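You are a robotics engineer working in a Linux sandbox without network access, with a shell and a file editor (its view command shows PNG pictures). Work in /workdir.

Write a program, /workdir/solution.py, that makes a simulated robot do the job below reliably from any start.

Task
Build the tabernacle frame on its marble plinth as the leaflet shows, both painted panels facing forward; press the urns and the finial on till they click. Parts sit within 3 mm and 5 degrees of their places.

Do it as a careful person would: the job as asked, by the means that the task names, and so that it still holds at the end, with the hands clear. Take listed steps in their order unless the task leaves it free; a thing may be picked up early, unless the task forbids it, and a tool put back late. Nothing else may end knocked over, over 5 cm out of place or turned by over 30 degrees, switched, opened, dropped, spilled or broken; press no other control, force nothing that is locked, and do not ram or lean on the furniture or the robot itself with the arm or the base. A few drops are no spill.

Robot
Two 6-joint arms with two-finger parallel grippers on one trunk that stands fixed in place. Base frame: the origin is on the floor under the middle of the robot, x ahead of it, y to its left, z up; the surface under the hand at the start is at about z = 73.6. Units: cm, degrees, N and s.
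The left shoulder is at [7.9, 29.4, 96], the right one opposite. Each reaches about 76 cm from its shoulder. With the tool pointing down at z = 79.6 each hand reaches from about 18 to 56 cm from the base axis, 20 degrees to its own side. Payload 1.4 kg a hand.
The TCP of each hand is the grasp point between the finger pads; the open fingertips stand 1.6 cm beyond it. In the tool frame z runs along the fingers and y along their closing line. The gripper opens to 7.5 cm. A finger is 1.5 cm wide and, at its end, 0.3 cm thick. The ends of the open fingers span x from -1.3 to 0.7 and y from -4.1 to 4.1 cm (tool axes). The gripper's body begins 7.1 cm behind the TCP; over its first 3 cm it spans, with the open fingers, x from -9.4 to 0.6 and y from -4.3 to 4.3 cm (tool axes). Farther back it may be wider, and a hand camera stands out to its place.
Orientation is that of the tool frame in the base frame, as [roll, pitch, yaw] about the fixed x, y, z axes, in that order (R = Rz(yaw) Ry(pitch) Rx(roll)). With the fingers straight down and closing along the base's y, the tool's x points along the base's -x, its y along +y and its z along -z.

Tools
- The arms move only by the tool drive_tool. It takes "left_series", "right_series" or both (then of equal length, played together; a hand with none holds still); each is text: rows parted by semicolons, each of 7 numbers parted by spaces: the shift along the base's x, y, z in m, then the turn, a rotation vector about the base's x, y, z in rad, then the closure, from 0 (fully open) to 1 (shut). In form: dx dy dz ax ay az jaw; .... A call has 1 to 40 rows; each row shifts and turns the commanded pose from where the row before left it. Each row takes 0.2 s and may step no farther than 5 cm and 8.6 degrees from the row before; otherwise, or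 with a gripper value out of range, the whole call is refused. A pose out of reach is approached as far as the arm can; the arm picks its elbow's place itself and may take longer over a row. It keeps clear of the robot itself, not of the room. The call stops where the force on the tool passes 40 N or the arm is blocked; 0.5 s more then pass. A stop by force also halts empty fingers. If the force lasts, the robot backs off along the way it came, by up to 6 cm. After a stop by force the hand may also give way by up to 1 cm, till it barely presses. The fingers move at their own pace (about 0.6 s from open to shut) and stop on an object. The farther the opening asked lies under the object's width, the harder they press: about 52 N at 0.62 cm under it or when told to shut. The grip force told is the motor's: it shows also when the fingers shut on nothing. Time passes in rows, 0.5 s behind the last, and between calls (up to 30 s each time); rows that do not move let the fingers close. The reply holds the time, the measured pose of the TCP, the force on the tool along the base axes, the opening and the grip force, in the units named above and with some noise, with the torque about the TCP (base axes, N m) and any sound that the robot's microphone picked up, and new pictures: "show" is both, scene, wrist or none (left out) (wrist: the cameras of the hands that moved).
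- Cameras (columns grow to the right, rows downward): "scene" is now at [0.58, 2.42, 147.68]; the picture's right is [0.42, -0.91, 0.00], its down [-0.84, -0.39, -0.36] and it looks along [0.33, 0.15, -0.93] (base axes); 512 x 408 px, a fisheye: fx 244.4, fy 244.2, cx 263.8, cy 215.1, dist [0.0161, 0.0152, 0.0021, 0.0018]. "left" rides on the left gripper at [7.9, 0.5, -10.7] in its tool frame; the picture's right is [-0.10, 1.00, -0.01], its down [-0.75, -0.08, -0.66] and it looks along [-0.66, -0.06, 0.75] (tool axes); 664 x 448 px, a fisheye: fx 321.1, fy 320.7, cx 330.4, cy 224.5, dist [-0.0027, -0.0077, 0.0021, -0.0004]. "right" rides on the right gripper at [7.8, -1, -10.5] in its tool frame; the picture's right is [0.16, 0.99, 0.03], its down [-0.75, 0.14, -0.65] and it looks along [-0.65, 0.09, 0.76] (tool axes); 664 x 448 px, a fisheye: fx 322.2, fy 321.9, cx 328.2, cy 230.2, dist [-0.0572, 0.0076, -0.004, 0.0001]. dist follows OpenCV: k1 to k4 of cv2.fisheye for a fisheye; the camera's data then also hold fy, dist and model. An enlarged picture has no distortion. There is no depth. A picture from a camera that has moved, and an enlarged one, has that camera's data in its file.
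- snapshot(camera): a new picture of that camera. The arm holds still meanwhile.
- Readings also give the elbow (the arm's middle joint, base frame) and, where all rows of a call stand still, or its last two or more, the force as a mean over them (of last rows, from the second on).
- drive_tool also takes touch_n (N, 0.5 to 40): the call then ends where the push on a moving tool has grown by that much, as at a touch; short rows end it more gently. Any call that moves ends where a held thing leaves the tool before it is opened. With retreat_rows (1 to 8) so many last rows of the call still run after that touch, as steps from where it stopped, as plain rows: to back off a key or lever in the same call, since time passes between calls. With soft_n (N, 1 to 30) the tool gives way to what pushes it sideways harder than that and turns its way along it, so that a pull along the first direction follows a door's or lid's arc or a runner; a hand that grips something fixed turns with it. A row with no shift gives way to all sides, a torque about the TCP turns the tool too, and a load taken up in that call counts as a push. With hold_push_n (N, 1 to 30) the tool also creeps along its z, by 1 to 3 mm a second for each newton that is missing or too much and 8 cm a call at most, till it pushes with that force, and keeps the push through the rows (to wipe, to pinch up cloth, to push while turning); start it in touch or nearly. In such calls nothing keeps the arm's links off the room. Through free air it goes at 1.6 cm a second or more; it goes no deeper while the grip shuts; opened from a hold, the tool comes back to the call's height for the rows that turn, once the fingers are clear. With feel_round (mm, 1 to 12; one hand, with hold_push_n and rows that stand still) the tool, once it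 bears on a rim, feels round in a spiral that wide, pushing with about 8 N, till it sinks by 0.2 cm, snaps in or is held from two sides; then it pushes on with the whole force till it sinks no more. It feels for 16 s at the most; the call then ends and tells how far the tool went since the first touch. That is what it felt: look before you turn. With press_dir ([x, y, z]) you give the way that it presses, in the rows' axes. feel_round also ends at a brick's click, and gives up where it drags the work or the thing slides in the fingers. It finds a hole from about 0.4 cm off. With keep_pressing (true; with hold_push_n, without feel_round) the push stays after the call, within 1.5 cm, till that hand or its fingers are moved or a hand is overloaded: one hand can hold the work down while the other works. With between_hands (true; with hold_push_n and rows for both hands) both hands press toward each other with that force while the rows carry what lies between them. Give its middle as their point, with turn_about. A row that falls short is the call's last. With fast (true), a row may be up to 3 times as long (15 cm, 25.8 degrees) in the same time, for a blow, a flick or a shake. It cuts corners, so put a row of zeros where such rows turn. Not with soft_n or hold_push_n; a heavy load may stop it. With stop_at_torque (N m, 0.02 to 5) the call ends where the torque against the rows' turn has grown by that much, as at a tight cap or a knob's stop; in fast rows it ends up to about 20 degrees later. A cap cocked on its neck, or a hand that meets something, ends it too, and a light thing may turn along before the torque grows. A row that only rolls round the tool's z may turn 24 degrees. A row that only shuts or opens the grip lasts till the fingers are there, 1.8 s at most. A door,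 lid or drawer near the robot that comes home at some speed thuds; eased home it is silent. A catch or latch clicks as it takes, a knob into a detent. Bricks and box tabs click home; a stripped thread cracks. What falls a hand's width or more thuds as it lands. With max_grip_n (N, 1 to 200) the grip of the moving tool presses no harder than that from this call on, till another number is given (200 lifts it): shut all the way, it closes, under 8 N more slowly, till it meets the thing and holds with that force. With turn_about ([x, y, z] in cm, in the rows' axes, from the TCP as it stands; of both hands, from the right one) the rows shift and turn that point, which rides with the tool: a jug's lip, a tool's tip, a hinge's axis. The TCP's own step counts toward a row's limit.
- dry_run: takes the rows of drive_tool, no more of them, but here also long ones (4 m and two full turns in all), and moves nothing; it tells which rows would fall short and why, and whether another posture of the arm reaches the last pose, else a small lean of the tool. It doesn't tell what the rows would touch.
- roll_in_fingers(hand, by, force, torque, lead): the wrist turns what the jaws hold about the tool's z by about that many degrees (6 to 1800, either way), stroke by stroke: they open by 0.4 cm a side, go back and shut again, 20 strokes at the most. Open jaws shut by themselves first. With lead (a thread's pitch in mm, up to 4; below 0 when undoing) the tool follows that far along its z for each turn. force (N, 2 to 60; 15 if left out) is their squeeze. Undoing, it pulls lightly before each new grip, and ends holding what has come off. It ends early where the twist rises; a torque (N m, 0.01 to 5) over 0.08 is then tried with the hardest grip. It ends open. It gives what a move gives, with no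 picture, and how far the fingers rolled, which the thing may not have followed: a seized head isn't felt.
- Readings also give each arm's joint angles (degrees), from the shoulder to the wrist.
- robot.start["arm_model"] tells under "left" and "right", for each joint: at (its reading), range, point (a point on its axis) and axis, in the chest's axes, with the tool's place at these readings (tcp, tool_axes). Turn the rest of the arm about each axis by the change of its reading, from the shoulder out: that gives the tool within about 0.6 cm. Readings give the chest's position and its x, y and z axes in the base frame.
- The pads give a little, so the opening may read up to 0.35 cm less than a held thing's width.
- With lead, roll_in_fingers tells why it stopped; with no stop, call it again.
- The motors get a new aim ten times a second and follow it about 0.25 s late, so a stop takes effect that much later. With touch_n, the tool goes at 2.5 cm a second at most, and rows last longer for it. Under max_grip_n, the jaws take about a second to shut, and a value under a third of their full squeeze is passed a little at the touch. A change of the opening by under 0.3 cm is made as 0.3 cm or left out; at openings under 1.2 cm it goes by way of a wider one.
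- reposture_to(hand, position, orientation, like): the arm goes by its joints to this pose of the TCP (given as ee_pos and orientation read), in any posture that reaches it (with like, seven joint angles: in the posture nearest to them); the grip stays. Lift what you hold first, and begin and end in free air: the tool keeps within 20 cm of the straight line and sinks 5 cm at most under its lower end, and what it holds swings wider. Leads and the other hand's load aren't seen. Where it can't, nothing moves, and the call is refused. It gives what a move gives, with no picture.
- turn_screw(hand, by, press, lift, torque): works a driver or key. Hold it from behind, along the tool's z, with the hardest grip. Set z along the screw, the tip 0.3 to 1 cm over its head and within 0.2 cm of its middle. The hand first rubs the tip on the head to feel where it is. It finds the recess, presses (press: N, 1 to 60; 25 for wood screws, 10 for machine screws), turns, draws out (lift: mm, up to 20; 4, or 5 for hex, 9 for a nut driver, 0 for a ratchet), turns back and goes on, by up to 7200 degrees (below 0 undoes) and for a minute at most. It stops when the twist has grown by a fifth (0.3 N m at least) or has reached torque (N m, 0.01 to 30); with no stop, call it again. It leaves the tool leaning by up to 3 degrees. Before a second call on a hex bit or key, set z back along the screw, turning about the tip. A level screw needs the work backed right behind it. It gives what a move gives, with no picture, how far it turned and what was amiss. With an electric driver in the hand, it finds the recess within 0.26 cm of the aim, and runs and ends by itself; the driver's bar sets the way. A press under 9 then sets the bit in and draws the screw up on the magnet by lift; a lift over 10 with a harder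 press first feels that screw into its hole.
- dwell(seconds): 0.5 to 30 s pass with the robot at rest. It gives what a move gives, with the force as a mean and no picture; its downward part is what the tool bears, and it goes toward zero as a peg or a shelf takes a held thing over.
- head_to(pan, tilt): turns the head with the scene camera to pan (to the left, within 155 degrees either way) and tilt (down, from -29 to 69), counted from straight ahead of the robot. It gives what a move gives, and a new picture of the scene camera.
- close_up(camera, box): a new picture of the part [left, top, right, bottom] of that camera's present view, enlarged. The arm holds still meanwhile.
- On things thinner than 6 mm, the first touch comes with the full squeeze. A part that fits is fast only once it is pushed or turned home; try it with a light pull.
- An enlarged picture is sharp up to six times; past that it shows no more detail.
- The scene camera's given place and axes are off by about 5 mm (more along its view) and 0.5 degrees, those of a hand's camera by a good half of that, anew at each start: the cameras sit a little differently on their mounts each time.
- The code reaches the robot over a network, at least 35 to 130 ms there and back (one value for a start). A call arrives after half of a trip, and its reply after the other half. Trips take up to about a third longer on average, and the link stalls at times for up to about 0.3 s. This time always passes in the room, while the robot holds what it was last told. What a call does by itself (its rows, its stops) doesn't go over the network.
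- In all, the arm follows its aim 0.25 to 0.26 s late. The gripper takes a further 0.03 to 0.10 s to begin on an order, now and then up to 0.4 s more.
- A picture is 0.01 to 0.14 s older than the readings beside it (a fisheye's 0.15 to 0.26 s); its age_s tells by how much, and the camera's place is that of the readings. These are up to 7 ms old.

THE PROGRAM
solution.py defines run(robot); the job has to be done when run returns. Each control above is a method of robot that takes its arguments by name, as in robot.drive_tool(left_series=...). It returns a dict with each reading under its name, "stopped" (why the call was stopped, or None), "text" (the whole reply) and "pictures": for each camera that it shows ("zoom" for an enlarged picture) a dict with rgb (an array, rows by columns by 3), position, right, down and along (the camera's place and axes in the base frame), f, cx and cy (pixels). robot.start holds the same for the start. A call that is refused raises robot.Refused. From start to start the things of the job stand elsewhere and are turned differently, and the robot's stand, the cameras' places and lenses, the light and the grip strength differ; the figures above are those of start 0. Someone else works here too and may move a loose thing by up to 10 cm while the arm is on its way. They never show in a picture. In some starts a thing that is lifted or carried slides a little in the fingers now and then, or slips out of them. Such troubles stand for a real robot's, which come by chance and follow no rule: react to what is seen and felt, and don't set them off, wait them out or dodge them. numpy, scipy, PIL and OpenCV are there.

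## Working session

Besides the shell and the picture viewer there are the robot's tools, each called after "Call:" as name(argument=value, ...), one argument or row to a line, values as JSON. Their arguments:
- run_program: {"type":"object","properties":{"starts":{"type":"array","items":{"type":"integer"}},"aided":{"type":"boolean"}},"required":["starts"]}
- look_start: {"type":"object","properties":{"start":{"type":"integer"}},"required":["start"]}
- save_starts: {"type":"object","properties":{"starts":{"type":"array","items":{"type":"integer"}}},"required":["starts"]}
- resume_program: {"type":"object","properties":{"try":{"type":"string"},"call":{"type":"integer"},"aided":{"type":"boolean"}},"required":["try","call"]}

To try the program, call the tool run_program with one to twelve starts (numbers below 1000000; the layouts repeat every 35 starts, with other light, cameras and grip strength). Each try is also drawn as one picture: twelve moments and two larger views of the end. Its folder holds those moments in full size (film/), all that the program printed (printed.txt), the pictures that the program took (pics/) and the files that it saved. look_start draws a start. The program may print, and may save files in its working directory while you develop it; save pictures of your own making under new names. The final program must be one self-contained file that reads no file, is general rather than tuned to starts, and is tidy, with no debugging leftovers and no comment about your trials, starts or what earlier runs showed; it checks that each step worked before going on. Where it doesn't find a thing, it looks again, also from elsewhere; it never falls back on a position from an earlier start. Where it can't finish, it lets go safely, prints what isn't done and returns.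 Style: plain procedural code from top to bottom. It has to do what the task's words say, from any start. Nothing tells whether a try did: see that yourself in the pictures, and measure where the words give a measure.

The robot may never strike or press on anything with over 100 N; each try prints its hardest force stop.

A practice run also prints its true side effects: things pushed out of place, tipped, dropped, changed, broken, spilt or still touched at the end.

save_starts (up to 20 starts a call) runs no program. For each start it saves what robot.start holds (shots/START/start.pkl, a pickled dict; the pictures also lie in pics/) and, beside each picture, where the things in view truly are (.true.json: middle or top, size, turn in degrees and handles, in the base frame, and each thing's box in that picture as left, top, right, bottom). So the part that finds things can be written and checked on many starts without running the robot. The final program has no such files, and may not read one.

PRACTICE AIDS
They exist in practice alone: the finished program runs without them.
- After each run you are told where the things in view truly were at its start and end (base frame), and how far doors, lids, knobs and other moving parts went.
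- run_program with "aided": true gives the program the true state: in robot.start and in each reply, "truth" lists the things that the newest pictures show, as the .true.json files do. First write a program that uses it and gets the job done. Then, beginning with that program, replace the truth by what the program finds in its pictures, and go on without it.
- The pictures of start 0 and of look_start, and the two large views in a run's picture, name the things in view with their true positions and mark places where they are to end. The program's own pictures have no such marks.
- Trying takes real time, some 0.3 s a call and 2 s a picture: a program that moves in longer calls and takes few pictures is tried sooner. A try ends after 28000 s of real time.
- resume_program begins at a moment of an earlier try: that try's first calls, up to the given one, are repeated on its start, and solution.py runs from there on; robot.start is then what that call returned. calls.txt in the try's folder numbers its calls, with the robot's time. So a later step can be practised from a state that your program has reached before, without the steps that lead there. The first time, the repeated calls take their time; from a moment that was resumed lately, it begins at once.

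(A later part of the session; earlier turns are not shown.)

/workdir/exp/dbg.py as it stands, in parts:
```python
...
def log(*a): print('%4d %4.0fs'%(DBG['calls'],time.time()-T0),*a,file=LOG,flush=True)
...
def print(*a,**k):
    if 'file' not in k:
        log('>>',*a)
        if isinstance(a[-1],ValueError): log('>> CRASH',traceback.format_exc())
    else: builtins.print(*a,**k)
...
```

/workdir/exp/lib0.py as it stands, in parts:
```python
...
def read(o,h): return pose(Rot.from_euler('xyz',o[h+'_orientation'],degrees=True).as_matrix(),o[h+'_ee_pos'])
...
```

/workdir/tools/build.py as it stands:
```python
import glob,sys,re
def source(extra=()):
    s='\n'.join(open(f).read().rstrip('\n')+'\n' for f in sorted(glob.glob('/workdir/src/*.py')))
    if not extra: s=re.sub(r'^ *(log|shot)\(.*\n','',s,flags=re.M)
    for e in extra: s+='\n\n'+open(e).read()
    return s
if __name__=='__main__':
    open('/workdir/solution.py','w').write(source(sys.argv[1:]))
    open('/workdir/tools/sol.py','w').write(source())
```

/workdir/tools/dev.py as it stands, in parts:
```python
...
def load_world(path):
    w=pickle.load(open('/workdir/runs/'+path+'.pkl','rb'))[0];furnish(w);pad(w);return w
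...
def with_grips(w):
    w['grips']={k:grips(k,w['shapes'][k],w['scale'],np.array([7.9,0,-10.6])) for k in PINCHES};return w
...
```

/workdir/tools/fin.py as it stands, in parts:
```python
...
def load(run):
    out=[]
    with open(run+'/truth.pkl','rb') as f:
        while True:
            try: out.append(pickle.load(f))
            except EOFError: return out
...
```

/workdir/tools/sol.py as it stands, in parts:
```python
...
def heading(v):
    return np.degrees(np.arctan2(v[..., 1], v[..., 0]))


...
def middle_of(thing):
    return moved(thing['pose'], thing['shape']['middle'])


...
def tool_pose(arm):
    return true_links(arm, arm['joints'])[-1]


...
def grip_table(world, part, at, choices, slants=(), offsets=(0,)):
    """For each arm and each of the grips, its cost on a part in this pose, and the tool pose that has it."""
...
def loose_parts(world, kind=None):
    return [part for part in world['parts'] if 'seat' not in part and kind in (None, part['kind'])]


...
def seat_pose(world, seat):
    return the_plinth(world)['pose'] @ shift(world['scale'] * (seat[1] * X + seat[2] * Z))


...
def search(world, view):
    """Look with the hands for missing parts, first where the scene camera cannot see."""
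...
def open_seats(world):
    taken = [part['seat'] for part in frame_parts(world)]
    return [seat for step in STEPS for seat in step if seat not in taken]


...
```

```bash
cd /workdir; cat src/90_run.py src/65_move.py; cat tools/tr.py; cat exp/dbg.py exp/e3.py
```

```text
# ---------------------------------------------------------------- the job

def open_seats(world):
    taken = [part['seat'] for part in frame_parts(world)]
    return [seat for step in STEPS for seat in step if seat not in taken]


def unpressed(world):
    return [part for part in frame_parts(world) if part['kind'] in PRESSED and not part.get('clicked')]


def twisted(world, degrees):
    return [part for part in frame_parts(world) if part.get('twist', 0) > degrees]


def to_finish(world):
    return [part for part in twisted(world, 2.5) + unpressed(world) if part.get('regrips', 0) < 4]


def advance(world, seat):
    """Make one carry toward filling a seat. A tool pose counts among the failures till its step has worked."""
    kind = seat[0]
    parts = loose_parts(world, kind)
    if not parts or 'plinth' in missing_kinds(world):
        raise Setback('the %s is not in sight' % ('plinth' if parts else kind))
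    if kind in PANELS and not parts[0].get('faced'):
        check_face(world, parts[0])
    move = plan_rescue(world) or plan_step(world, seat)
    park(world, other_arm(world, move['arm']))
    world['failures'].append(move['tool'])
    if pick_up(world, move):
        world['failures'][-1] = move['place'] @ move['grip']
        if move['final']:
            seat_part(world, move['arm'], move['place'], seat)
        else:
            set_down(world, move['arm'], move['place'])
    world['failures'].pop()


def free_hands(world):
    """Put down what a hand still holds, and open and raise a hand that has shut on something else or on nothing."""
    for arm in world['arms']:
        if arm['opening'] == 0:
            glide(world, arm, tool_pose(arm))
            if arm['held'] and arm['width'] > SHUT:
                lift(world, arm, 2.5)
                see_held(world, arm, look(world, arm))
                put_away(world, arm)
            else:
                world['parts'] = without(world['parts'], arm['held'])
                let_go(world, arm)


def attempt(step, *arguments):
    """Do a step, and tell whether it worked."""
    try:
        step(*arguments)
    except (Setback, ValueError) as why:
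        print('Setback:', why)
        return False
    return True


def carry_on(world):
    if world['unsure']:
        free_hands(world)
        take_stock(world)
        world['unsure'] = False
    if to_finish(world):
        finish_off(world, to_finish(world)[0])
    elif open_seats(world):
        advance(world, open_seats(world)[0])


def work_left(world):
    return 2 * len(open_seats(world)) + len(to_finish(world))


def build(world):
    """Fill the seats in the leaflet's order. After a setback or a thud, and at the end, see how things stand."""
    least_left, fruitless, world['unsure'] = work_left(world), 0, bool(missing_kinds(world))
    while fruitless < 22:
        last_look = not work_left(world)
        world['unsure'] |= last_look
        if not attempt(carry_on, world):
            world['unsure'] = True
        elif last_look and not work_left(world):
            return
        fruitless = 0 if work_left(world) < least_left else fruitless + 1 + world['unsure']
        least_left = min(work_left(world), least_left)


def withdraw(world):
    """Leave the hands empty and clear of the work."""
    any(attempt(free_hands, world) for _ in range(3))
    for arm in world['arms']:
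        if arm['held']:
            attempt(touch_down, world, arm, (tool_pose(arm) - world['table']['pose'])[2, 3])
        any(attempt(park, world, arm) for _ in range(2))


def run(robot):
    world = {'robot': robot, 'arms': [make_arm(robot.start, name) for name in ('left', 'right')], 'parts': [],
             'ghosts': [], 'failures': [], 'unsure': False, 'rearward': X, 'chance': np.random.default_rng(0)}
    raised = all(attempt(follow, world, arm, [arm['joints'], PARKED]) for arm in world['arms'])
    if raised and any(attempt(get_bearings, world, pan) for pan in (5, -3, 13)):
        build(world)
        withdraw(world)
    undone = ['the %s is not in place' % seat[0] for seat in open_seats(world)]
    undone += ['the %s has not clicked on' % part['kind'] for part in unpressed(world)]
    undone += ['the %s sits askew' % part['kind'] for part in twisted(world, 5)]
    print('Not done: ' + '; '.join(undone) if undone else 'The frame is built.')

# ---------------------------------------------------------------- moving

PARKED = np.array([16.0, -35, 75, 50, 90, 0])
CM_PER_DEGREE = np.array([0.8, 0.8, 0.7, 0.4, 0.3, 0.2])


class Setback(Exception):
    """A step did not work; the message says why."""


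def other_arm(world, arm):
    return without(world['arms'], arm)[0]


def present_balls(arm):
    return arm_balls(arm, arm['joints'], arm['width'])


def robot_balls(world):
    return np.vstack([present_balls(arm) for arm in world['arms']])


def obstacles(world, *ignored):
    return without(blockers(world) + world['room'] + world['ghosts'], *ignored)


def arm_gaps(arm, balls, things, most):
    """The distance of each ball beyond the shoulder from the things; the camera's also from its own arm."""
    found = gaps(balls[:, 3:], things, most)
    to_camera = length(balls[:, :15, :3] - balls[:, -1:, :3]) - balls[:, :15, 3] - balls[:, -1:, 3]
    found[:, -1] = np.minimum(found[:, -1], to_camera.min(1))
    return found


def clearance(world, arm, joints, most):
    held = arm['held']
    balls = arm_balls(arm, joints, max(arm['width'], arm['opening']))
    if held:
        points = np.vstack([held['shape']['edges'][::5, :3], held['shape']['skin'][::13, :3]])
        load = placed_balls(true_links(arm, joints)[-1] @ held['in_hand'], table(points, 0.1))
        balls = np.concatenate([balls[:, :-1], load, balls[:, -1:]], 1)
    return np.minimum(arm_gaps(arm, balls, obstacles(world, held), most).min(1),
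                      ball_gaps(balls, present_balls(other_arm(world, arm)), most + 2).min(1) - 2)


def waypoints(world, arm, ends):
    """Joint angles that a path might pass: back and up from its ends, then at random ever wider around it."""
    tools, chance, count = true_links(arm, ends)[-1], world['chance'], 500
    retreats = np.vstack([shift(up * Z) @ tools @ shift(-back * Z) for back in (0, 3, 7, 13) for up in (0, 3, 7, 13)])
    scattered = ends[0] + np.clip(chance.uniform(-0.3, 1.3, (count, 1)), 0, 1) * (ends[1] - ends[0])
    scattered += chance.normal(size=(count, 6)) * np.linspace(2, 25, count)[:, None] / np.sqrt(CM_PER_DEGREE)
    joints = np.clip(np.vstack([joints_for(arm, retreats[2:])[0], scattered]),
                     np.maximum(arm['limits'][:, 0] + 3, [-90, -90, arm['crook'] + 25, -90, 20, -180]),
                     np.minimum(arm['limits'][:, 1] - 3, [120, 120, 170, 81, 160, 180]))
    return joints[wrist_reach(arm, joints) > 7]


def joint_distances(first, second):
    return cdist(np.atleast_2d(first) * CM_PER_DEGREE, np.atleast_2d(second) * CM_PER_DEGREE)


def joint_line(a, b):
    return np.linspace(a, b, int(joint_distances(a, b)[0, 0] / 1.2) + 3)


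def shortest_path(world, arm, nodes, free):
    """A short way from the first node to the second that is free throughout and keeps the hand low."""
    heights = link_poses(arm, nodes)[-1][:, 2, 3] - world['mat']['pose'][2, 3]
    costs, checked = (joint_distances(nodes, nodes) + 5) * (1 + np.add.outer(heights, heights) / 100), set()
    for _ in range(len(nodes)):
        total, before = dijkstra(costs, indices=0, return_predecessors=True)
        if np.isinf(total[1]):
            break
        route = [1]
        while route[0]:
            route.insert(0, before[route[0]])
        for a, b in (pair for pair in zip(route, route[1:]) if pair not in checked):
            if not free(joint_line(nodes[a], nodes[b])).all():
                costs[a, b] = costs[b, a] = 0
                break
            checked.add((a, b))
        else:
            return list(nodes[route])
    return None


def winding_path(ends, nodes, free):
    """Any free way between the ends, found by growing a tree of routes from each toward the nodes."""
    trees = [[[end]] for end in ends]

    def grow(tree, node):
        route = tree[joint_distances([route[-1] for route in tree], node).argmin()]
        line = joint_line(route[-1], node)
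        count = np.append(free(line), False).argmin()
        tree.append(route + [node if count == len(line) else line[count * 2 // 3]])
        return count == len(line)

    for node, side in itertools.product(nodes, (0, 1)):
        grow(trees[side], node)
        if grow(trees[1 - side], trees[side][-1][-1]):
            route, kept = trees[0][-1] + trees[1][-1][-2::-1], [0]
            while kept[-1] < len(route) - 1:
                kept.append(max(k for k in range(kept[-1] + 1, len(route))
                                if k == kept[-1] + 1 or free(joint_line(route[kept[-1]], route[k])).all()))
            return [route[k] for k in kept]
    return None


def plan_path(world, arm, goal, wanted):
    """Joint angles that lead to the goal, with the wanted margin to everything or as much of it as can be had."""
    ends = np.array([arm['joints'], goal])
    at_ends = clearance(world, arm, ends, wanted + 1) - 0.15
    for margin in (wanted, 1.8, 1, 0.4):

        def free(joints):
            needed = (at_ends + margin / 15 * joint_distances(joints, ends)).min(1)
            return clearance(world, arm, joints, margin + 0.1) >= np.minimum(needed, margin)

        nodes = waypoints(world, arm, ends)
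        nodes = nodes[free(nodes)]
        path = shortest_path(world, arm, np.vstack([ends, nodes[:120]]), free) or winding_path(ends, nodes, free)
        if path:
            return path
    raise Setback('no clear way for the %s arm' % arm['name'])


def wrist_reach(arm, joints):
    links = link_poses(arm, joints)
    return dot(links[4][..., :3, 3] - arm['foot'], links[0][..., :3, 0])


def between(start, end, shares):
    offset, twist = (end - start)[:3, 3], turn_between(start, end)
    return [shift(share * offset) @ turn(share * twist, start[:3, 3]) @ start for share in shares]


def short_steps(start, end):
    """The way between two readings, in steps that one row may take."""
    count = int(max(length((end - start)[:3, 3]) / 4.9, length(turn_between(start, end)) / 8.5)) + 1
    poses = between(start, end, np.linspace(0, 1, count + 1))
    return list(zip(poses, poses[1:]))


def series(steps, opening):
    rows = [[*(b - a)[:3, 3] / 100, *np.radians(turn_between(a, b)), 1 - opening / FULL_OPENING] for a, b in steps]
    return '; '.join(' '.join('%.6f' % value for value in row) for row in rows)


def drive(world, arm, readings, touching=False, **options):
    """Command the arm so that, unhindered, it would give these readings.

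    The arm's aim is the reading that its command stands for; after a move in free air that is the actual one.
    """
    robot = world['robot']
    steps = [step for a, b in zip([arm['aim'], *readings], readings) for step in short_steps(a, b)]
    for some in (steps[first:first + 40] for first in range(0, len(steps), 40)):
        try:
            reply = robot.drive_tool(**{arm['name'] + '_series': series(some, arm['opening'])}, **options)
        except robot.Refused as why:
            raise Setback('a move of the %s arm was refused: %s' % (arm['name'], why))
        for each in world['arms']:
            read_arm(each, reply)
        sound = re.search('heard:.*(snap|click|pop)', reply['text'])
        if sound and arm['pressed']:
            arm['pressed']['clicked'] = sound[1] != 'pop'
        world['unsure'] |= bool(re.search('heard:.*thud', reply['text']))
        end, cut_short = some[-1][1], reply['stopped'] or 'out of reach' in reply['text']
        astray = not touching and length((end - arm['read'])[:3, 3]) > (2 if cut_short else 4.5)
        arm['aim'] = end if (touching or astray) and not cut_short else arm['read']
        if reply['stopped'] or astray:
            raise Setback('the %s arm was %s' % (arm['name'], reply['stopped'] or 'held up'))


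def eased(readings_at, stride, paces=np.ones(9)):
    """Readings along a way given as a function of 0 to 1, with a gentle start and end; paces below 1 slow it."""
    marks = np.linspace(0, 1, len(paces))
    rough = readings_at(marks)
    rows = np.cumsum([0] + [max(length((b - a)[:3, 3]) / stride, length(turn_between(a, b)) / 7, 1e-6) / pace
                            for a, b, pace in zip(rough, rough[1:], np.minimum(paces[1:], paces[:-1]))])
    time = np.linspace(0, 1, int(1.5 * rows[-1]) + 3)[1:]
    return list(readings_at(np.interp(time * time * (3 - 2 * time), rows / rows[-1], marks)))


def follow(world, arm, path):
    """Move by the joints; as they lag unevenly, go slowly where things are near."""
    readings = []
    for a, b in zip(path, path[1:]):
        paces = np.maximum(clearance(world, arm, joint_line(a, b), 6) / 6, 0.33) if 'room' in world else np.ones(9)
        readings += eased(lambda shares: link_poses(arm, a + shares[:, None] * (b - a))[-1],
                          3 if arm['held'] else 4.4, paces)
    drive(world, arm, readings + readings[-1:])


def travel(world, arm, goal, margin=3):
    arm['trim'] = np.eye(4)
    if np.abs(goal - arm['joints']).max() > 1.5:
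        follow(world, arm, plan_path(world, arm, goal, margin))


def travel_to(world, arm, tool):
    arm['trim'] = np.eye(4)
    travel(world, arm, joints_for(arm, tool)[0])


def park(world, arm):
    if np.abs(PARKED - arm['joints']).max() > 6:
        travel(world, arm, PARKED)


def readings_for(arm, tools):
    joints, room = joints_for(arm, np.array([tool_pose(arm), *tools]))
    if room[1:].min() < min(room[0], 0) - 2:
        raise Setback('the %s arm cannot reach that far' % arm['name'])
    return link_poses(arm, joints[1:] + arm['joints'] - joints[0])[-1]


def glide(world, arm, tool, stride=1.5, touching=False):
    """Move the tool on a straight line."""
    start, end = arm['aim'], readings_for(arm, [tool])[0]
    drive(world, arm, eased(lambda shares: between(start, end, shares), stride) + [end, end], touching)


def home_in(world, arm, tool, within):
    """Go to a nearby pose, and make up for what the joints' friction leaves."""
    misses = [(tool - tool_pose(arm))[:3, 3]]
    while length(misses[-1]) > within and len(misses) < (5 if length(misses[-1]) > 0.5 else 4):
        glide(world, arm, tool)
        misses.append((tool - tool_pose(arm))[:3, 3])
        before, after = length(misses[-2]), misses[-1] @ unit(misses[-2])
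        if len(misses) > 2 and min(before, after) > max(0.8, 0.6 * before):
            arm['aim'] = shift(sum(misses[1:])) @ arm['aim']
            glide(world, arm, tool_pose(arm))
            raise Setback('the %s hand is held up' % arm['name'])


def swoop(world, arm, tool, aside):
    """Rise to one side, then come straight down to a pose; from there the tool goes on downward without swerving."""
    across, roll = unit(np.cross(Z, tool[:3, 3] - arm['foot'])), -2 * arm['side'] * np.sign(arm['joints'][5] - 45)
    top = shift(2 * Z + aside + np.copysign(0.6, across @ aside + 1e-6) * across) @ tool @ turn(roll * Z)
    rising = [shift(aside + height * Z) @ tool for height in (0.3, 1)]
    sinking = [shift(height * Z + np.clip(height - 0.45, 0, 0.8) * aside) @ tool
               for height in (2, 1.7, 1.3, 0.9, 0.55, 0.3, 0.1, 0, 0)]
    drive(world, arm, readings_for(arm, rising + [top, top] + sinking))


def wiggle(world, arm, tool):
    """Shake the tool about a pose in a narrowing spiral."""
    offsets = np.linspace(0.5, 0, 13)[:, None] * np.resize(compass(4), (13, 3))
    drive(world, arm, readings_for(arm, [shift(offset) @ tool for offset in [*offsets, 0 * Z]]), touching=True)


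def set_opening(world, arm, opening, **options):
    arm['opening'] = float(np.clip(opening, 0, FULL_OPENING))
    drive(world, arm, [arm['aim']] * 3, **options)
# tr.py RUN_startS name a b : truth of a thing at each look, with the believed pose of the held part
from dev import *
run,name,a,b=sys.argv[1:5]
for f in sorted(glob.glob('/workdir/runs/%s/k*.pkl'%run)):
    c=int(f[-8:-4])
    if int(a)<=c<=int(b):
        w,t,_=pickle.load(open(f,'rb'))
        print(c,[(x['centre'],x['yaw'],x['tilt']) for x in t or [] if name in x['name']])
# ---- development hooks (not part of the final program)
import pickle,time,traceback
np.set_printoptions(precision=2,suppress=True,linewidth=200)
LOG=open('log.txt','w');T0=time.time();DBG={'calls':0,'truth':None,'t':0,'world':None}
def log(*a): print('%4d %4.0fs'%(DBG['calls'],time.time()-T0),*a,file=LOG,flush=True)
class Spy:
    def __init__(s,r): s.r=r;s.start=r.start;s.Refused=r.Refused
    def __getattr__(s,n):
        f=getattr(s.r,n)
        def g(**k):
            o=f(**k);DBG['calls']+=1
            if o.get('truth'):
                DBG['truth']=o['truth']
                with open('truth.pkl','ab') as T: pickle.dump((DBG['calls'],n,o['truth']),T)
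            if n=='head_to': DBG['truth0']=o.get('truth');DBG['head']=o
            if n=='drive_tool':
                ex=[l for l in o['text'].split('\n') if l and not l.startswith(('t:','left_','right_','chest','head','left joints allow','right joints allow','truth','stops so far'))]
                DBG['text']=[l[:150] for l in o['text'].split('\n') if 'joints allow' in l] if DBG.get('verbose') else ''
                if ex or o['stopped']: log('   !',o['stopped'],[e[:200] for e in ex])
            return o
        return g
def dump(world,name):
    w={k:v for k,v in world.items() if k not in('robot','grips','shapes','fixtures','racks','easel','room','table')};w['overview']={k:v for k,v in w['overview'].items() if k not in('rgb','tones')}
    ps=w['parts']+[w['mat']];sh=[p.pop('shape') for p in ps]
    pickle.dump((w,DBG.get('truth0') if name[0]=='w' else DBG['truth'],DBG['calls']),open(name+'.pkl','wb'))
    for p,s in zip(ps,sh): p['shape']=s
_locate_hand=locate_hand
def locate_hand(world,arm,picture,ignored=()):
    DBG['world']=world
    if 'grips' in world: dump(world,'k%04d'%DBG['calls'])
    arm['trim']=np.eye(4);q=solve_joints(arm,camera_pose(picture)@inverse(arm['mount']))[0];E=true_links(arm,q)[-1]@true_mount(arm)
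    v=_locate_hand(world,arm,picture,ignored)
    log('  look',arm['name'],q.round(),'m%.2f'%v['matched'],'d%.2f a%.2f'%(length(eye_of(v)-E[:3,3]),length(turn_between(E,v['camera']['pose']))))
    return v
_mosaic=mosaic
def mosaic(tiles,*k):
    if 'tiles' not in DBG: DBG['tiles']=1;pickle.dump((DBG['head'],tiles),open('survey.pkl','wb'))
    return _mosaic(tiles,*k)
def restore(robot,path):
    w,DBG['truth0'],DBG['calls']=pickle.load(open('/workdir/runs/'+path+'.pkl','rb'))
    w['robot']=Spy(robot);w.setdefault('ghosts',[]);w.setdefault('unsure',False);w.setdefault('failures',[]);furnish(w);w['grips']={k:grips(k,w['shapes'][k],w['scale'],np.array([7.9,0,-10.6])) for k in PINCHES};DBG['world']=w;DBG['tiles']=1
    for a in w['arms']: read_arm(a,robot.start);a['aim']=a['read'];a.setdefault('pressed',None)
    return w
def shot(view,things,name):
    if isinstance(view,list): return [shot(v,things,name+'_s'*k) for k,v in enumerate(view)]
    im=np.ascontiguousarray(np.clip(view['rgb']-30,0,255).astype(np.uint8)[...,::-1])
    for t in things:
        p,_,w,_=seen_contour(view,t,blockers(DBG['world']))
        for u,k in zip(project(view,p),w): cv2.circle(im,tuple(np.round(u*8).astype(int)),4,(0,255,0) if k>.5 else (255,0,255),-1,cv2.LINE_AA,3)
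    cv2.imwrite('o%04d_%s.jpg'%(DBG['calls'],name),im[::-1,::-1] if view['dist'] is not None else im)
_see_held=see_held
def see_held(world,arm,view,*a):
    p=arm['held'];h=p['in_hand'];m=-1
    try: m=_see_held(world,arm,view,*a)
    finally: d=p['in_hand']@inverse(h);log('  held',p['kind'],'m%.2f'%m,d[:3,3],turn_between(np.eye(4),d),'w',arm['width'])
    return m
def truth_of(kind):
    return [(t['centre'],t['yaw'],t['tilt'],t['foot_top_z']) for t in DBG['truth'] or [] if kind in t['name']]
_pick_up=pick_up
def pick_up(w,mv):
    log('==',mv['part']['kind'],'%.0f'%mv['cost'],mv['arm']['name'],mv['final'],'w%.1f tilt %.0f %.0f'%(mv['width'],angle(mv['tool'][:3,2],-Z),angle((mv['place']@mv['grip'])[:3,2],-Z)));return _pick_up(w,mv)
_advance=advance
def advance(w,seat):
    dump(w,'w%04d'%DBG['calls']);log('dump',seat[0]);return _advance(w,seat)
import builtins
def print(*a,**k):
    if 'file' not in k:
        log('>>',*a)
        if isinstance(a[-1],ValueError): log('>> CRASH',traceback.format_exc())
    else: builtins.print(*a,**k)
_find_parts=find_parts
def find_parts(w,view):
    n=len(w['parts']);m=missing_kinds(w);_find_parts(w,view)
    log('  find',m if len(m)<6 else len(m),[(p['kind'],round(float(p['score']),2),round(angle(p['pose'][:3,2],Z))) for p in w['parts'][n:]][-6:],'missing',missing_kinds(w));shot(view,w['parts'],'find')
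_finish_off=finish_off
def finish_off(w,p):
    dump(w,'w%04d'%DBG['calls']);log('dump press',p['kind']);return _finish_off(w,p)
_drive=drive
def drive(w,arm,readings,touching=False,**o):
    a0=arm['aim']
    try: return _drive(w,arm,readings,touching,**o)
    finally: log('      d',arm['name'][0],'T' if touching else 'F',len(readings),(readings[-1]-a0)[:3,3],'miss',(arm['read']-readings[-1])[:3,3],'%.1f'%length(turn_between(readings[-1],arm['read'])),arm['force'].round(),arm['joints'].round(),DBG.get('text',''))
RESUME=None
_run=run
def run(robot):
    if RESUME:
        w=restore(robot,RESUME);build(w);withdraw(w)
    else: _run(Spy(robot));w=DBG['world']
    log('open',open_seats(w))
    dump(w,'w%04d'%DBG['calls'])
STOP=None
_work_left=work_left
def carry_on(w,_c=carry_on):
    if STOP and open_seats(w)[0][0]==STOP: raise Stop()
    _c(w)
class Stop(Exception): pass
def build(w,_b=build):
    try: _b(w)
    except Stop: pass
_get_bearings=get_bearings
def get_bearings(w,*a): DBG['world']=w;return _get_bearings(w,*a)
```

View /workdir/v/a.png

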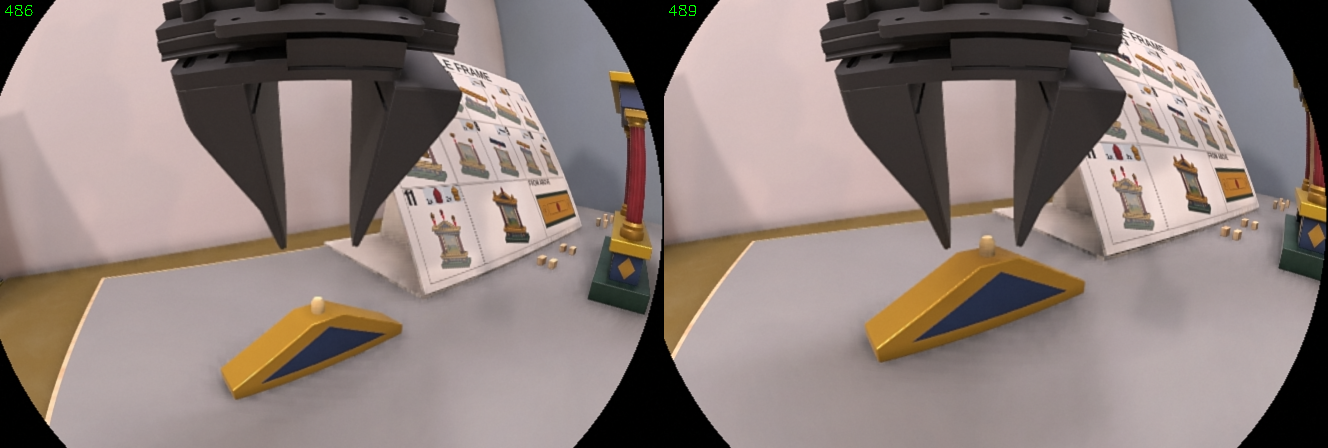

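```bash
cd /workdir/tools; cat > t.py <<'E'
from dev import *
f=open('/workdir/runs/053_start172/truth.pkl','rb')
while 1:
    try: c,n,t=pickle.load(f)
    except EOFError: break
    if c<3 or 483<c<500:
        print(c,n,[(x['centre'],x['yaw'],x['tilt'],x['foot_top_z']) for x in t if 'pediment' in x['name']])
for c in (486,489):
    w,t,_=pickle.load(open('/workdir/runs/053_start172/k%04d.pkl'%c,'rb'))
    p=[p for p in w['parts'] if p['kind']=='pediment'][0]
    print(p['pose'].round(2)); print(tool_pose(w['arms'][0]).round(2))
E
python t.py; cat pics.py; cat dev.py
```

```text
1 drive_tool [([61.2, 27.0, 77.1], -90.0, 0, [75.0, 79.2])]
2 drive_tool [([61.2, 27.0, 77.1], -90.0, 0, [75.0, 79.2])]
484 close_up [([61.2, 27.0, 77.1], -90.0, 0, [75.0, 79.2])]
485 drive_tool [([61.2, 27.0, 77.1], -90.0, 0, [75.0, 79.2])]
486 snapshot [([61.2, 27.0, 77.1], -90.0, 0, [75.0, 79.2])]
487 drive_tool [([61.2, 27.0, 77.1], -90.0, 0, [75.0, 79.2])]
488 drive_tool [([61.2, 27.0, 77.1], -90.0, 0, [75.0, 79.2])]
489 snapshot [([61.2, 27.0, 77.1], -90.0, 0, [75.0, 79.2])]
490 drive_tool [([61.2, 27.0, 77.1], -90.0, 0, [75.0, 79.2])]
491 drive_tool [([64.8, 26.4, 76.1], -90.0, 90, [75.0, 77.3])]
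492 drive_tool [([64.8, 26.4, 76.1], -90.0, 90, [75.0, 77.3])]
493 drive_tool [([64.8, 26.4, 76.1], -90.0, 90, [75.0, 77.3])]
494 drive_tool [([64.8, 26.4, 76.1], -90.0, 90, [75.0, 77.3])]
495 drive_tool [([64.8, 26.4, 76.1], -90.0, 90, [75.0, 77.3])]
496 drive_tool [([64.8, 26.4, 76.1], -90.0, 90, [75.0, 77.3])]
497 drive_tool [([64.8, 26.4, 76.1], -90.0, 90, [75.0, 77.3])]
498 close_up [([64.8, 26.4, 76.1], -90.0, 90, [75.0, 77.3])]
499 close_up [([64.8, 26.4, 76.1], -90.0, 90, [75.0, 77.3])]
[[ 0.01 -1.   -0.   61.55]
 [ 1.    0.01 -0.   26.47]
 [ 0.   -0.    1.   75.16]
 [ 0.    0.    0.    1.  ]]
[[-0.64  0.52  0.57 58.5 ]
 [ 0.4   0.86 -0.33 28.24]
 [-0.66  0.01 -0.75 84.68]
 [ 0.    0.    0.    1.  ]]
[[ 0.01 -1.   -0.   61.55]
 [ 1.    0.01 -0.   26.48]
 [ 0.   -0.    1.   75.16]
 [ 0.    0.    0.    1.  ]]
[[-0.67  0.51  0.54 60.5 ]
 [ 0.39  0.86 -0.33 27.17]
 [-0.64 -0.01 -0.77 80.62]
 [ 0.    0.    0.    1.  ]]
# pics.py RUN_startS call... : raw pictures side by side
from dev import *
run=sys.argv[1];ims=[]
for c in sys.argv[2:]:
    p=pic_at(run,int(c));im=p['rgb'][...,::-1]
    if p.get('dist'): im=im[::-1,::-1]
    if im.shape[0]>450: im=cv2.resize(im,None,fx=448/im.shape[0],fy=448/im.shape[0],interpolation=cv2.INTER_AREA)
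    ims.append(label(im,c))
sheet(ims,min(len(ims),int(os.environ.get('C',2))))
import sys,pickle,os,time,json,glob; sys.path.insert(0,'/workdir/tools')
import build; open('/workdir/tools/sol.py','w').write(build.source())
from sol import *
import sol,lay
np.set_printoptions(precision=2,suppress=True,linewidth=200)
KIND={'marble plinth':'plinth','blue pedestal':'pedestal','column base':'base','red column':'column','column capital':'capital','blue apron panel':'apron','gilt sill':'sill','landscape panel':'landscape','blue frieze':'frieze','gilt cornice':'cornice','gilt pediment':'pediment','gilt urn':'urn','red finial':'finial'}
SC=np.load('/workdir/v/scales.npy')*.9955
PIECES=kit_pieces()
def true_things(truth,s):
    out=[]
    for t in truth:
        if t['tilt'] or t['name'] not in KIND: continue
        k=KIND[t['name']];sh=shape(PIECES[k],SC[s%35])
        out.append(dict(kind=k,shape=sh,pose=shift(t['centre'][:2]+[t['foot_top_z'][0]])@turn(t['yaw']*Z)))
    return out
def rgb_of(view):
    return np.clip(view['rgb']-30,0,255).astype(np.uint8)
def draw(view,things,occ,sc=1):
    im=cv2.resize(rgb_of(view)[...,::-1],None,fx=sc,fy=sc,interpolation=cv2.INTER_CUBIC)
    for t in things:
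        p,_,w,_=seen_contour(view,t,occ)
        for u,k in zip(project(view,p),w): cv2.circle(im,tuple(np.round(((u+.5)*sc-.5)*8).astype(int)),4,(0,255,0) if k>.5 else (255,0,255),-1,cv2.LINE_AA,3)
    return im
def sheet(ims,cols,out='/workdir/v/a.png'):
    h=max(i.shape[0] for i in ims);w=max(i.shape[1] for i in ims)
    M=np.zeros((h*((len(ims)+cols-1)//cols),w*cols,3),np.uint8)
    for k,i in enumerate(ims): M[k//cols*h:k//cols*h+i.shape[0],k%cols*w:k%cols*w+i.shape[1]]=i
    cv2.imwrite(out,M)
def label(im,t): 
    im=np.ascontiguousarray(im);cv2.putText(im,str(t),(3,15),0,.5,(0,0,0),3);cv2.putText(im,str(t),(3,15),0,.5,(0,255,0));return im
def load_world(path):
    w=pickle.load(open('/workdir/runs/'+path+'.pkl','rb'))[0];furnish(w);pad(w);return w
def pad(w):
    for a in w['arms']:
        if len(a['errors'])<23:
            a['errors']=np.append(a['errors'],0)
            if a['sightings']: calibrate(a)
def load_pic(path):
    p=json.load(open('/workdir/runs/'+path+'.json'));p['rgb']=cv2.imread('/workdir/runs/'+path+'.png')[...,::-1];return p
def pic_at(run,call):
    calls=[l.split() for l in open(f'/workdir/runs/{run}/calls.txt')]
    ids=[int(c[0]) for c in calls if c[3] in('snapshot','close_up','head_to')]
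    files=sorted((f for f in glob.glob(f'/workdir/runs/{run}/pics/*.png') if '/000_' not in f),key=lambda f:int(f.split('/')[-1].split('_')[0]))
    return load_pic(files[ids.index(call)-len(ids)][len('/workdir/runs/'):-4])
def with_grips(w):
    w['grips']={k:grips(k,w['shapes'][k],w['scale'],np.array([7.9,0,-10.6])) for k in PINCHES};return w
def view_at(run,c):
    w=load_world('%s/k%04d'%(run,c));p=pic_at(run,c)
    arm=min(w['arms'],key=lambda a:length((a['read']@a['mount'])[:3,3]-p['position']))
    v=locate_hand(w,arm,p);arm['read']=camera_pose(p)@inverse(arm['mount']);arm['joints']=solve_joints(arm,arm['read'])[0];trim_to(arm,v['camera'])
    return w,arm,v
```

```bash
cd /workdir/runs; python - <<'E'
import glob,re,collections
stat=collections.defaultdict(list)
for f in sorted(glob.glob('0[345]*_start*/log.txt')):
    run=f.split('/')[0]
    if int(run[:3])<41: continue
    L=open(f).read().split('\n')
    idx=[i for i,l in enumerate(L) if ' == ' in l]
    for a,b in zip(idx,idx[1:]+[len(L)]):
        m=re.search(r'== (\w+) (\S+) (\w+) (\w+) w(\S+) tilt (\d+) (\d+)',L[a])
        sb=[l.split('>>')[1].strip()[:60] for l in L[a:b] if '>>' in l and 'built' not in l]
        stat[(m[1],'peg' if float(m[5])<0.85 and m[1]!='apron' else 'body')].append((run,int(run.split('start')[1])%35,m[2],m[4],m[6],m[7],sb[:1]))
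for k,v in sorted(stat.items()):
    print(k,len(v),'bad',sum(bool(x[-1]) for x in v))
    if k[1]=='peg' and k[0]!='pedestal':
        for x in v: print('    ',x)
    else:
        for x in v:
            if x[-1] and int(x[0][:3])>=47: print('    ',x)
E
```

```text
('apron', 'body') 144 bad 43
     ('049_start155', 15, '55', 'False', '33', '30', ['Setback: the left arm was stopped in row 4 (left hand): the '])
('base', 'body') 110 bad 2
('base', 'peg') 16 bad 11
     ('041_start96', 26, '31', 'True', '30', '30', ['Setback: the right arm cannot reach that far'])
     ('041_start96', 26, '39', 'True', '46', '45', [])
     ('043_start120', 15, '20', 'True', '37', '55', ['Setback: the fingers missed the base'])
     ('043_start120', 15, '28', 'True', '32', '60', ['Setback: a part is not where it was'])
     ('043_start120', 15, '20', 'True', '37', '55', ['Setback: the fingers missed the base'])
     ('043_start120', 15, '22', 'True', '37', '55', ['Setback: the fingers missed the base'])
     ('043_start45', 10, '37', 'True', '51', '50', ['Setback: the fingers missed the base'])
     ('043_start45', 10, '18', 'True', '34', '58', ['Setback: the fingers missed the base'])
     ('043_start45', 10, '19', 'True', '37', '55', ['Setback: the fingers missed the base'])
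     ('043_start61', 26, '53', 'True', '34', '30', ['Setback: the grip on the base no longer suits its seat'])
     ('046_start55', 20, '18', 'True', '37', '55', [])
     ('047_start117', 12, '21', 'True', '45', '45', [])
     ('047_start118', 13, '35', 'True', '50', '50', [])
     ('048_start115', 10, '38', 'True', '35', '35', ['Setback: the grip on the base no longer suits its seat'])
     ('048_start126', 21, '31', 'True', '30', '30', ['Setback: the fingers missed the base'])
     ('050_start141', 1, '19', 'True', '45', '45', [])
('capital', 'body') 116 bad 2
('column', 'body') 104 bad 0
('cornice', 'body') 46 bad 0
('cornice', 'peg') 10 bad 0
     ('041_start90', 20, '26', 'True', '40', '40', [])
     ('043_start125', 20, '27', 'True', '40', '40', [])
     ('043_start45', 10, '19', 'True', '20', '20', [])
     ('046_start55', 20, '26', 'True', '40', '40', [])
     ('046_start58', 23, '19', 'True', '30', '30', [])
     ('048_start115', 10, '19', 'True', '20', '20', [])
     ('048_start133', 28, '19', 'True', '20', '20', [])
     ('049_start160', 20, '26', 'True', '40', '40', [])
     ('049_start163', 23, '20', 'True', '30', '30', [])
     ('053_start173', 33, '19', 'True', '30', '30', [])
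('finial', 'body') 68 bad 2
     ('049_start155', 15, '77', 'False', '44', '34', ['Setback: the right arm was stopped in row 3 (right hand): th'])
     ('053_start165', 25, '13', 'True', '31', '55', ['Setback: the grip on the finial no longer suits its seat'])
('frieze', 'body') 56 bad 1
     ('048_start124', 19, '8', 'True', '10', '10', ['Setback: the left arm was stopped in row 5 (left hand): the '])
('frieze', 'peg') 1 bad 0
     ('053_start173', 33, '29', 'True', '30', '30', [])
('landscape', 'body') 94 bad 7
     ('048_start126', 21, '8', 'True', '20', '20', ['Setback: the landscape does not go onto its seat'])
     ('049_start167', 27, '31', 'False', '80', '80', ['Setback: the left arm cannot reach that far'])
     ('050_start141', 1, '8', 'False', '20', '20', ['Setback: the right arm was stopped in row 6 (right hand): th'])
('pedestal', 'body') 90 bad 1
     ('048_start121', 16, '9', 'True', '20', '20', ['Setback: the right arm cannot reach that far'])
('pedestal', 'peg') 47 bad 21
     ('049_start163', 23, '52', 'True', '65', '60', ['Setback: the right arm cannot reach that far'])
     ('049_start163', 23, '64', 'True', '65', '60', ['Setback: the right arm cannot reach that far'])
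     ('050_start157', 17, '26', 'True', '42', '40', ['Setback: the grip on the pedestal no longer suits its seat'])
('pediment', 'body') 35 bad 2
('pediment', 'peg') 16 bad 2
     ('041_start101', 31, '24', 'True', '50', '50', [])
     ('041_start73', 3, '22', 'True', '40', '40', [])
     ('043_start45', 10, '24', 'True', '45', '45', [])
     ('046_start58', 23, '22', 'True', '40', '40', [])
     ('046_start62', 27, '22', 'True', '30', '30', [])
     ('048_start115', 10, '24', 'True', '45', '45', [])
     ('048_start133', 28, '21', 'True', '30', '30', [])
     ('049_start143', 3, '22', 'True', '40', '40', ['Setback: the left arm was stopped in row 5 (left hand): the '])
     ('049_start143', 3, '23', 'True', '40', '40', [])
     ('049_start163', 23, '22', 'True', '40', '40', [])
     ('049_start167', 27, '22', 'True', '30', '30', [])
     ('049_start171', 31, '24', 'True', '50', '50', [])
     ('050_start154', 14, '21', 'True', '30', '30', [])
     ('053_start165', 25, '22', 'True', '40', '40', [])
     ('053_start172', 32, '22', 'True', '40', '40', ['Setback: the fingers missed the pediment'])
     ('053_start173', 33, '22', 'True', '40', '40', [])
('sill', 'body') 58 bad 4
('urn', 'body') 115 bad 1
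```

```bash
cd /workdir; cat src/25_kit.py; cat tools/why.py tools/allreal.sh tools/play.py
```

```text
# ---------------------------------------------------------------- the kit
# Nominal sizes. Each part's origin is the middle of its foot, x runs along the frame, -y is the front.

ENDS = (-1, 1)
SPAN, URN_SPAN, TENON_SPAN, HOLE = 7.5, 8.3, 3.4, 0.44


def peg(foot, top, x=0.0):
    return turned([(0.4, foot), (0.4, top - 0.265), (0.245, top)], PLAIN, x)


def painting(wide, forward, foot, top, paint):
    corners = [(end * wide / 2, -forward, z) for end, z in ((-1, foot), (1, foot), (1, top), (-1, top))]
    return piece(patches=marking(corners, -Y, paint)['patches'])


def kit_pieces():
    gable = [(6.4, 0), (6.4, 0.7), (1.05, 3.6), (-1.05, 3.6), (-6.4, 0.7), (-6.4, 0)]
    field = [(4.72, 0.63), (0.3, 2.95), (-0.3, 2.95), (-4.72, 0.63)]
    return {
        'plinth': [block(22, 7.5, 0, 2, MARBLE, 0.05), marking(rectangle(10.94, 0.87, 2), Z)]
        + [block(1.25, 1.25, 2, 3.2, PLAIN, 0.12, end * SPAN) for end in ENDS],
        'landscape': [block(10.6, 1, 0, 13.1, GOLD, 0.05), painting(9.6, 0.5, 2.5, 12.6, PLAIN),
                      painting(8.6, 0.5, 10.2, 12.2, SKY)],
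        'sill': [block(20.6, 5.2, 0, 1.2, GOLD, 0.1), marking(rectangle(10.84, 1.19, 1.2), Z)]
        + [bore(HOLE, 1.2, end * SPAN) for end in ENDS] + [bore(HOLE, 0, end * SPAN, -1) for end in ENDS],
        'cornice': [block(21.4, 5.6, 0, 1, GOLD, 0.1)]
        + [block(0.8, 0.8, 1, 1.8, PLAIN, 0.12, end * TENON_SPAN) for end in ENDS]
        + [bore(HOLE, 1, end * URN_SPAN) for end in ENDS] + [bore(HOLE, 0, end * URN_SPAN, -1) for end in ENDS],
        'frieze': [block(19, 3.8, 0, 2.2, BLUE, 0.1)] + [peg(2.2, 4.1, end * URN_SPAN) for end in ENDS]
        + [bore(HOLE, 0, end * SPAN, -1) for end in ENDS] + [painting(19, end * 1.9, 0, 2.2, PLAIN) for end in ENDS],
        'pediment': [prism([(x, 1.2, z) for x, z in gable], -2.4 * Y, GOLD, 0.08), peg(3.6, 4.5)]
        + [marking([(x, end * 1.21, z) for x, z in field], end * Y, BLUE) for end in ENDS],
        'apron': [block(10.8, 0.8, 0, 3.55, GOLD, 0.05), painting(10.4, 0.4, 0.2, 3.35, BLUE)],
        'column': [turned([(1.06, 0), (0.92, 9.2)], RED), peg(9.2, 11.7), bore(HOLE, 0, up=-1)],
        'pedestal': [block(3.8, 3.8, 0, 3, BLUE, 0.1), peg(3, 5)]
        + [marking([1.91 * n + 1.5 * Z + 1.15 * v for v in (Z, np.cross(Z, n), -Z, np.cross(n, Z))], n, GOLD)
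           for n in compass(4)],
        'capital': [turned([(1.03, 0), (1.03, 0.82)], GOLD), block(3, 3, 0.82, 1.6, GOLD, 0.08),
                    bore(HOLE, 1.6), bore(HOLE, 0, up=-1)],
        'base': [turned([(1.52, 0), (1.52, 0.77), (1.3, 0.91), (1.42, 1.23), (1.28, 1.6)], GOLD), peg(1.6, 2.5),
                 bore(HOLE, 0, up=-1)],
        'urn': [turned([(1.04, 0), (1.04, 0.91), (0.85, 1.2), (1.19, 1.9), (1.19, 2.58), (0.69, 2.89), (0.27, 3.5)],
                       GOLD), bore(0.4, 0, up=-1)],
        'finial': [turned([(0.91, 0), (0.91, 0.97), (1, 1.4), (0.86, 2.09), (0.19, 2.97)], RED), bore(0.4, 0, up=-1)],
    }


# How many there are of each kind, and in how many turns about z it looks the same (0: round).
COUNT = dict(plinth=1, landscape=1, sill=1, cornice=1, frieze=1, pediment=1, apron=1,
             column=2, pedestal=2, capital=2, base=2, urn=2, finial=1)
FOLDS = dict(plinth=2, landscape=1, sill=2, cornice=2, frieze=2, pediment=2, apron=1,
             column=0, pedestal=4, capital=4, base=0, urn=0, finial=0)

# The turns from upright in which each kind can rest, the likeliest first.
RESTS = dict(plinth=[0 * X], landscape=[0 * X, 90 * X, -90 * X], sill=[0 * X, 180 * X, 90 * X],
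             cornice=[0 * X, 90 * X, 162 * X], frieze=[0 * X, 90 * X], pediment=[0 * X, 90 * X],
             apron=[0 * X, 90 * X, -90 * X], column=[0 * X, 91 * Y], pedestal=[0 * X, 90 * Y],
             capital=[0 * X, 180 * Y, 90 * Y], base=[0 * X, 92 * Y, 139 * Y], urn=[86 * Y, 0 * X],
             finial=[86 * Y, 0 * X])

MAT_SIZE, MAT_THICKNESS, MAT_BORDER = np.array([105.7, 53.7]), 0.83, 0.5


def mat_pieces():
    racks = [block(1.31, 0.74, 0, high, PLAIN, 0, x + i * span, y + j * gap)
             for x, y, span, gap, high in ((0, 3.03, 4, 0.84, 1), (32.95, 3.52, 3.8, 0.93, 1.6))
             for i in ENDS for j in ENDS]
    studs = [block(0.6, 0.6, 0, 0.65, PLAIN, 0.15, x, -4.73) for x in (27.47, 34.45)]
    border = marking(rectangle(*MAT_SIZE - 2 * MAT_BORDER, 0), Z)
    return [block(*MAT_SIZE, -MAT_THICKNESS, 0, PLAIN), border], racks + studs


def bulk(*boxes):
    """A shape that only hides and collides, from boxes given by their ranges in x, y and z."""
    return shape([piece([np.array(list(itertools.product(*box)), float) for box in boxes])])


def furnish(world):
    """Build the shapes at the world's scale, and put the fixtures where the mat is."""
    scale, mat, at = world['scale'], world['mat'], world['mat']['pose']
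    world['shapes'] = {kind: shape(pieces, scale) for kind, pieces in kit_pieces().items()}
    for part in world['parts']:
        part['shape'] = world['shapes'][part['kind']]
    mat['shape'], racks = (shape(pieces, scale) for pieces in mat_pieces())
    mat['shape']['edges'] = mat['shape']['edges'][::7]
    world['racks'] = {'shape': racks, 'pose': at}
    wedge = [(x, y, z) for x in (-21.1, 21.1) for y, z in ((-0.2, 0), (16.5, 0), (14.8, 26.6), (16.5, 26.6))]
    world['easel'] = {'shape': shape([piece([np.array(wedge)])]), 'pose': at @ shift(7.2 * scale * Y)}
    crossbar = {'shape': bulk(((-10, 17), (-43, 43), (78, 86.3))), 'pose': np.eye(4)}
    world['fixtures'] = [world['racks'], world['easel'], crossbar]
    world['table'] = {'shape': bulk(((-150, 150), (-45, 90), (-20, -MAT_THICKNESS * scale))), 'pose': at}
    left, rear, right = -MAT_SIZE[0] * scale / 2 - 10, MAT_SIZE[1] * scale / 2 + 4, world['wall'] * scale
    beyond = [((right, 150), (-120, 60), (-20, 150)), ((-100, 100), (rear, 90), (-20, 150)),
              ((-150, left), (0, 60), (-20, 40)), ((-150, left), (-45, 0), (-20, 4))]
    mast = {'shape': bulk(((-14, 0), (-6, 6), (80, 160)), ((-14, 7), (-9, 9), (138, 160))), 'pose': np.eye(4)}
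    world['room'] = [world['table'], mast] + [{'shape': bulk(box), 'pose': at} for box in beyond]


def rescale(world, ratio):
    """Grow the world about the scene camera, which sees no difference."""
    eye = world['scene']['pose'][:3, 3]
    for item in world['parts'] + [world['mat']] + [seen for arm in world['arms'] for seen in arm['sightings']]:
        item['pose'] = shift((ratio - 1) * (item['pose'][:3, 3] - eye)) @ item['pose']
    world['scale'] *= ratio
    furnish(world)


def blockers(world):
    return world['parts'] + world['fixtures'] + [world['mat']]


def beyond_mat(world, points):
    """How far outside the mat's ends and its long sides the points lie."""
    return np.abs(moved(inverse(world['mat']['pose']), points)[..., :2]) - MAT_SIZE * world['scale'] / 2


def settled(world, form, axes, place):
    """The pose of a shape let down with its middle over a place, till it touches the mat or the table."""
    at = pose(axes, place - axes @ form['middle'])
    points = moved(at, np.vstack([form['corners'], form['skin'][:, :3]]))
    floor = world['mat']['pose'][2, 3] - MAT_THICKNESS * world['scale'] * (beyond_mat(world, points).max(1) > 0)
    return shift((floor - points[:, 2]).max() * Z) @ at
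# why.py RUN/wNNNN kind : pick/goal table summary + crop
from dev import *
for a in sys.argv[1:]:
    path,kind=a.split(':')
    w=with_grips(load_world(path));w.setdefault('failures',[])
    seat=[s for s in open_seats(w) if s[0]==kind][0]
    for p in loose_parts(w,kind):
        c,t=pick_table(w,p);print(path,kind,middle_of(p),'axis',p['pose'][:3,2],'beyond',beyond_mat(w,middle_of(p)),'pick',np.isfinite(c).sum(1),c.min(1))
        g=shift(SLIDE.get(kind,0)*Z)@seat_pose(w,seat)
        c2,t2=grip_table(w,p,g,w['grips'][kind]);print('  goal',g[:3,3],np.isfinite(c2).sum(1),c2.min(1),'both',(c+c2).min(1))
        print('  near',[(o['kind'],'seat' in o,middle_of(o).round(1)) for o in w['parts'] if o is not p and gaps(table(middle_of(p),0),[o],9)[0]<8])
cd /workdir/tools; export OMP_NUM_THREADS=1 OPENBLAS_NUM_THREADS=1; (python allreal.py $(seq 0 17) > /tmp/a.txt 2>&1 &  sleep 3; python allreal.py $(seq 18 34) > /tmp/b.txt 2>&1; wait); cat /tmp/a.txt /tmp/b.txt
# seq.py RUN/wNNNN [n] : plan the rest offline from a dump
import sys; sys.path.insert(0,'/workdir/tools')
from dev import *
def play(w,n=99):
  for seat in open_seats(w)[:n]:
    for _ in range(7):
        t0=time.time()
        try: mv=plan_rescue(w) or plan_step(w,seat)
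        except Setback as e: print(seat,e);break
        print(seat[:2],mv['part']['kind'],mv['arm']['name'],'cost %.1f'%mv['cost'],mv['final'],middle_of(mv['part']),'->',mv['place'][:3,3],'z',mv['tool'][:3,2],'w%.1f'%mv['width'],'%.0fs'%(time.time()-t0))
        mv['part']['pose']=mv['place']
        if mv['final']: mv['part']['seat']=seat;mv['part']['pose']=seat_pose(w,seat);break
if __name__=='__main__':
  w=with_grips(load_world(sys.argv[1]));w['failures']=[]
  play(w,int(sys.argv[2]) if sys.argv[2:] else 99)
```

```bash
cd /workdir/tools
cat > t.py <<'E'
from dev import *
import re
def dumps(run,kind):
    return [int(l.split()[0]) for l in open('/workdir/runs/%s/log.txt'%run) if l.rstrip().endswith('dump '+kind)]
for run in '053_start172 053_start173 053_start165 050_start154 049_start171 049_start167 049_start163 049_start143 048_start133 048_start115'.split():
    c=dumps(run,'pediment')[0]
    w=with_grips(load_world('%s/w%04d'%(run,c)));w['failures']=[]
    seat=[s for s in open_seats(w) if s[0]=='pediment'][0]
    p=loose_parts(w,'pediment')[0];ch=w['grips']['pediment'];body=(ch[1]>1)&(ch[2]<15)
    g,_=grip_table(w,p,seat_pose(w,seat),ch)
    out=[]
    for sl in ([7*Z],[7*Z,7*X],[7*X]):
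        a,_=grip_table(w,p,p['pose'],ch,sl)
        out.append((a[:,body].min(1).round(0),(a+g+ch[2])[:,body].min(1).round(0)))
    print(run,middle_of(p),'yaw %.0f'%heading(p['pose'][:3,0]),'goal',g[:,body].min(1),*out,'peg',(a+g+ch[2])[:,ch[1]<1].min(1),flush=True)
E
time python t.py
```

```text
053_start172 [61.55 26.47 77.28] yaw 89 goal [2.42 2.58] (array([11., inf]), array([17., inf])) (array([ 7., inf]), array([13., inf])) (array([ 8., inf]), array([16., inf])) peg [16. inf]
053_start173 [68.46 40.17 77.7 ] yaw 107 goal [ inf 6.59] (array([inf, inf]), array([inf, inf])) (array([inf, inf]), array([inf, inf])) (array([inf, inf]), array([inf, inf])) peg [15.93   inf]
053_start165 [66.2  35.64 78.53] yaw 112 goal [ inf 2.08] (array([14., inf]), array([inf, inf])) (array([10., inf]), array([inf, inf])) (array([11., inf]), array([inf, inf])) peg [15.9  inf]
050_start154 [57.3  58.79 76.63] yaw 121 goal [1.05  inf] (array([inf, inf]), array([inf, inf])) (array([14., inf]), array([17., inf])) (array([18., inf]), array([20., inf])) peg [15.44   inf]
049_start171 [68.11 29.93 76.8 ] yaw 20 goal [inf 1.9] (array([ 4., inf]), array([inf, inf])) (array([ 4., inf]), array([inf, inf])) (array([ 4., inf]), array([inf, inf])) peg [17.82   inf]
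049_start167 [61.2  49.71 76.66] yaw 93 goal [ 1.48 14.9 ] (array([12., inf]), array([17., inf])) (array([10., inf]), array([13., inf])) (array([11., inf]), array([14., inf])) peg [15.61   inf]
049_start163 [43.66 12.8  76.33] yaw 153 goal [ 7.83 11.54] (array([1., 9.]), array([inf, inf])) (array([1., 8.]), array([inf, inf])) (array([ 1., 10.]), array([inf, inf])) peg [16.27   inf]
049_start143 [64.28 27.3  75.72] yaw 67 goal [ inf 1.63] (array([ 6., inf]), array([inf, inf])) (array([ 6., inf]), array([inf, inf])) (array([ 6., inf]), array([inf, inf])) peg [15.95   inf]
048_start133 [57.67 49.18 75.97] yaw 84 goal [ inf 2.04] (array([ 2., inf]), array([inf, inf])) (array([ 2., inf]), array([inf, inf])) (array([ 2., inf]), array([inf, inf])) peg [15.15   inf]
048_start115 [64.33 51.02 78.16] yaw 23 goal [ inf 5.35] (array([ 1., inf]), array([inf, inf])) (array([ 1., inf]), array([inf, inf])) (array([ 1., inf]), array([inf, inf])) peg [18.03   inf]
real	0m11.250s
user	0m16.267s
sys	0m0.307s
```

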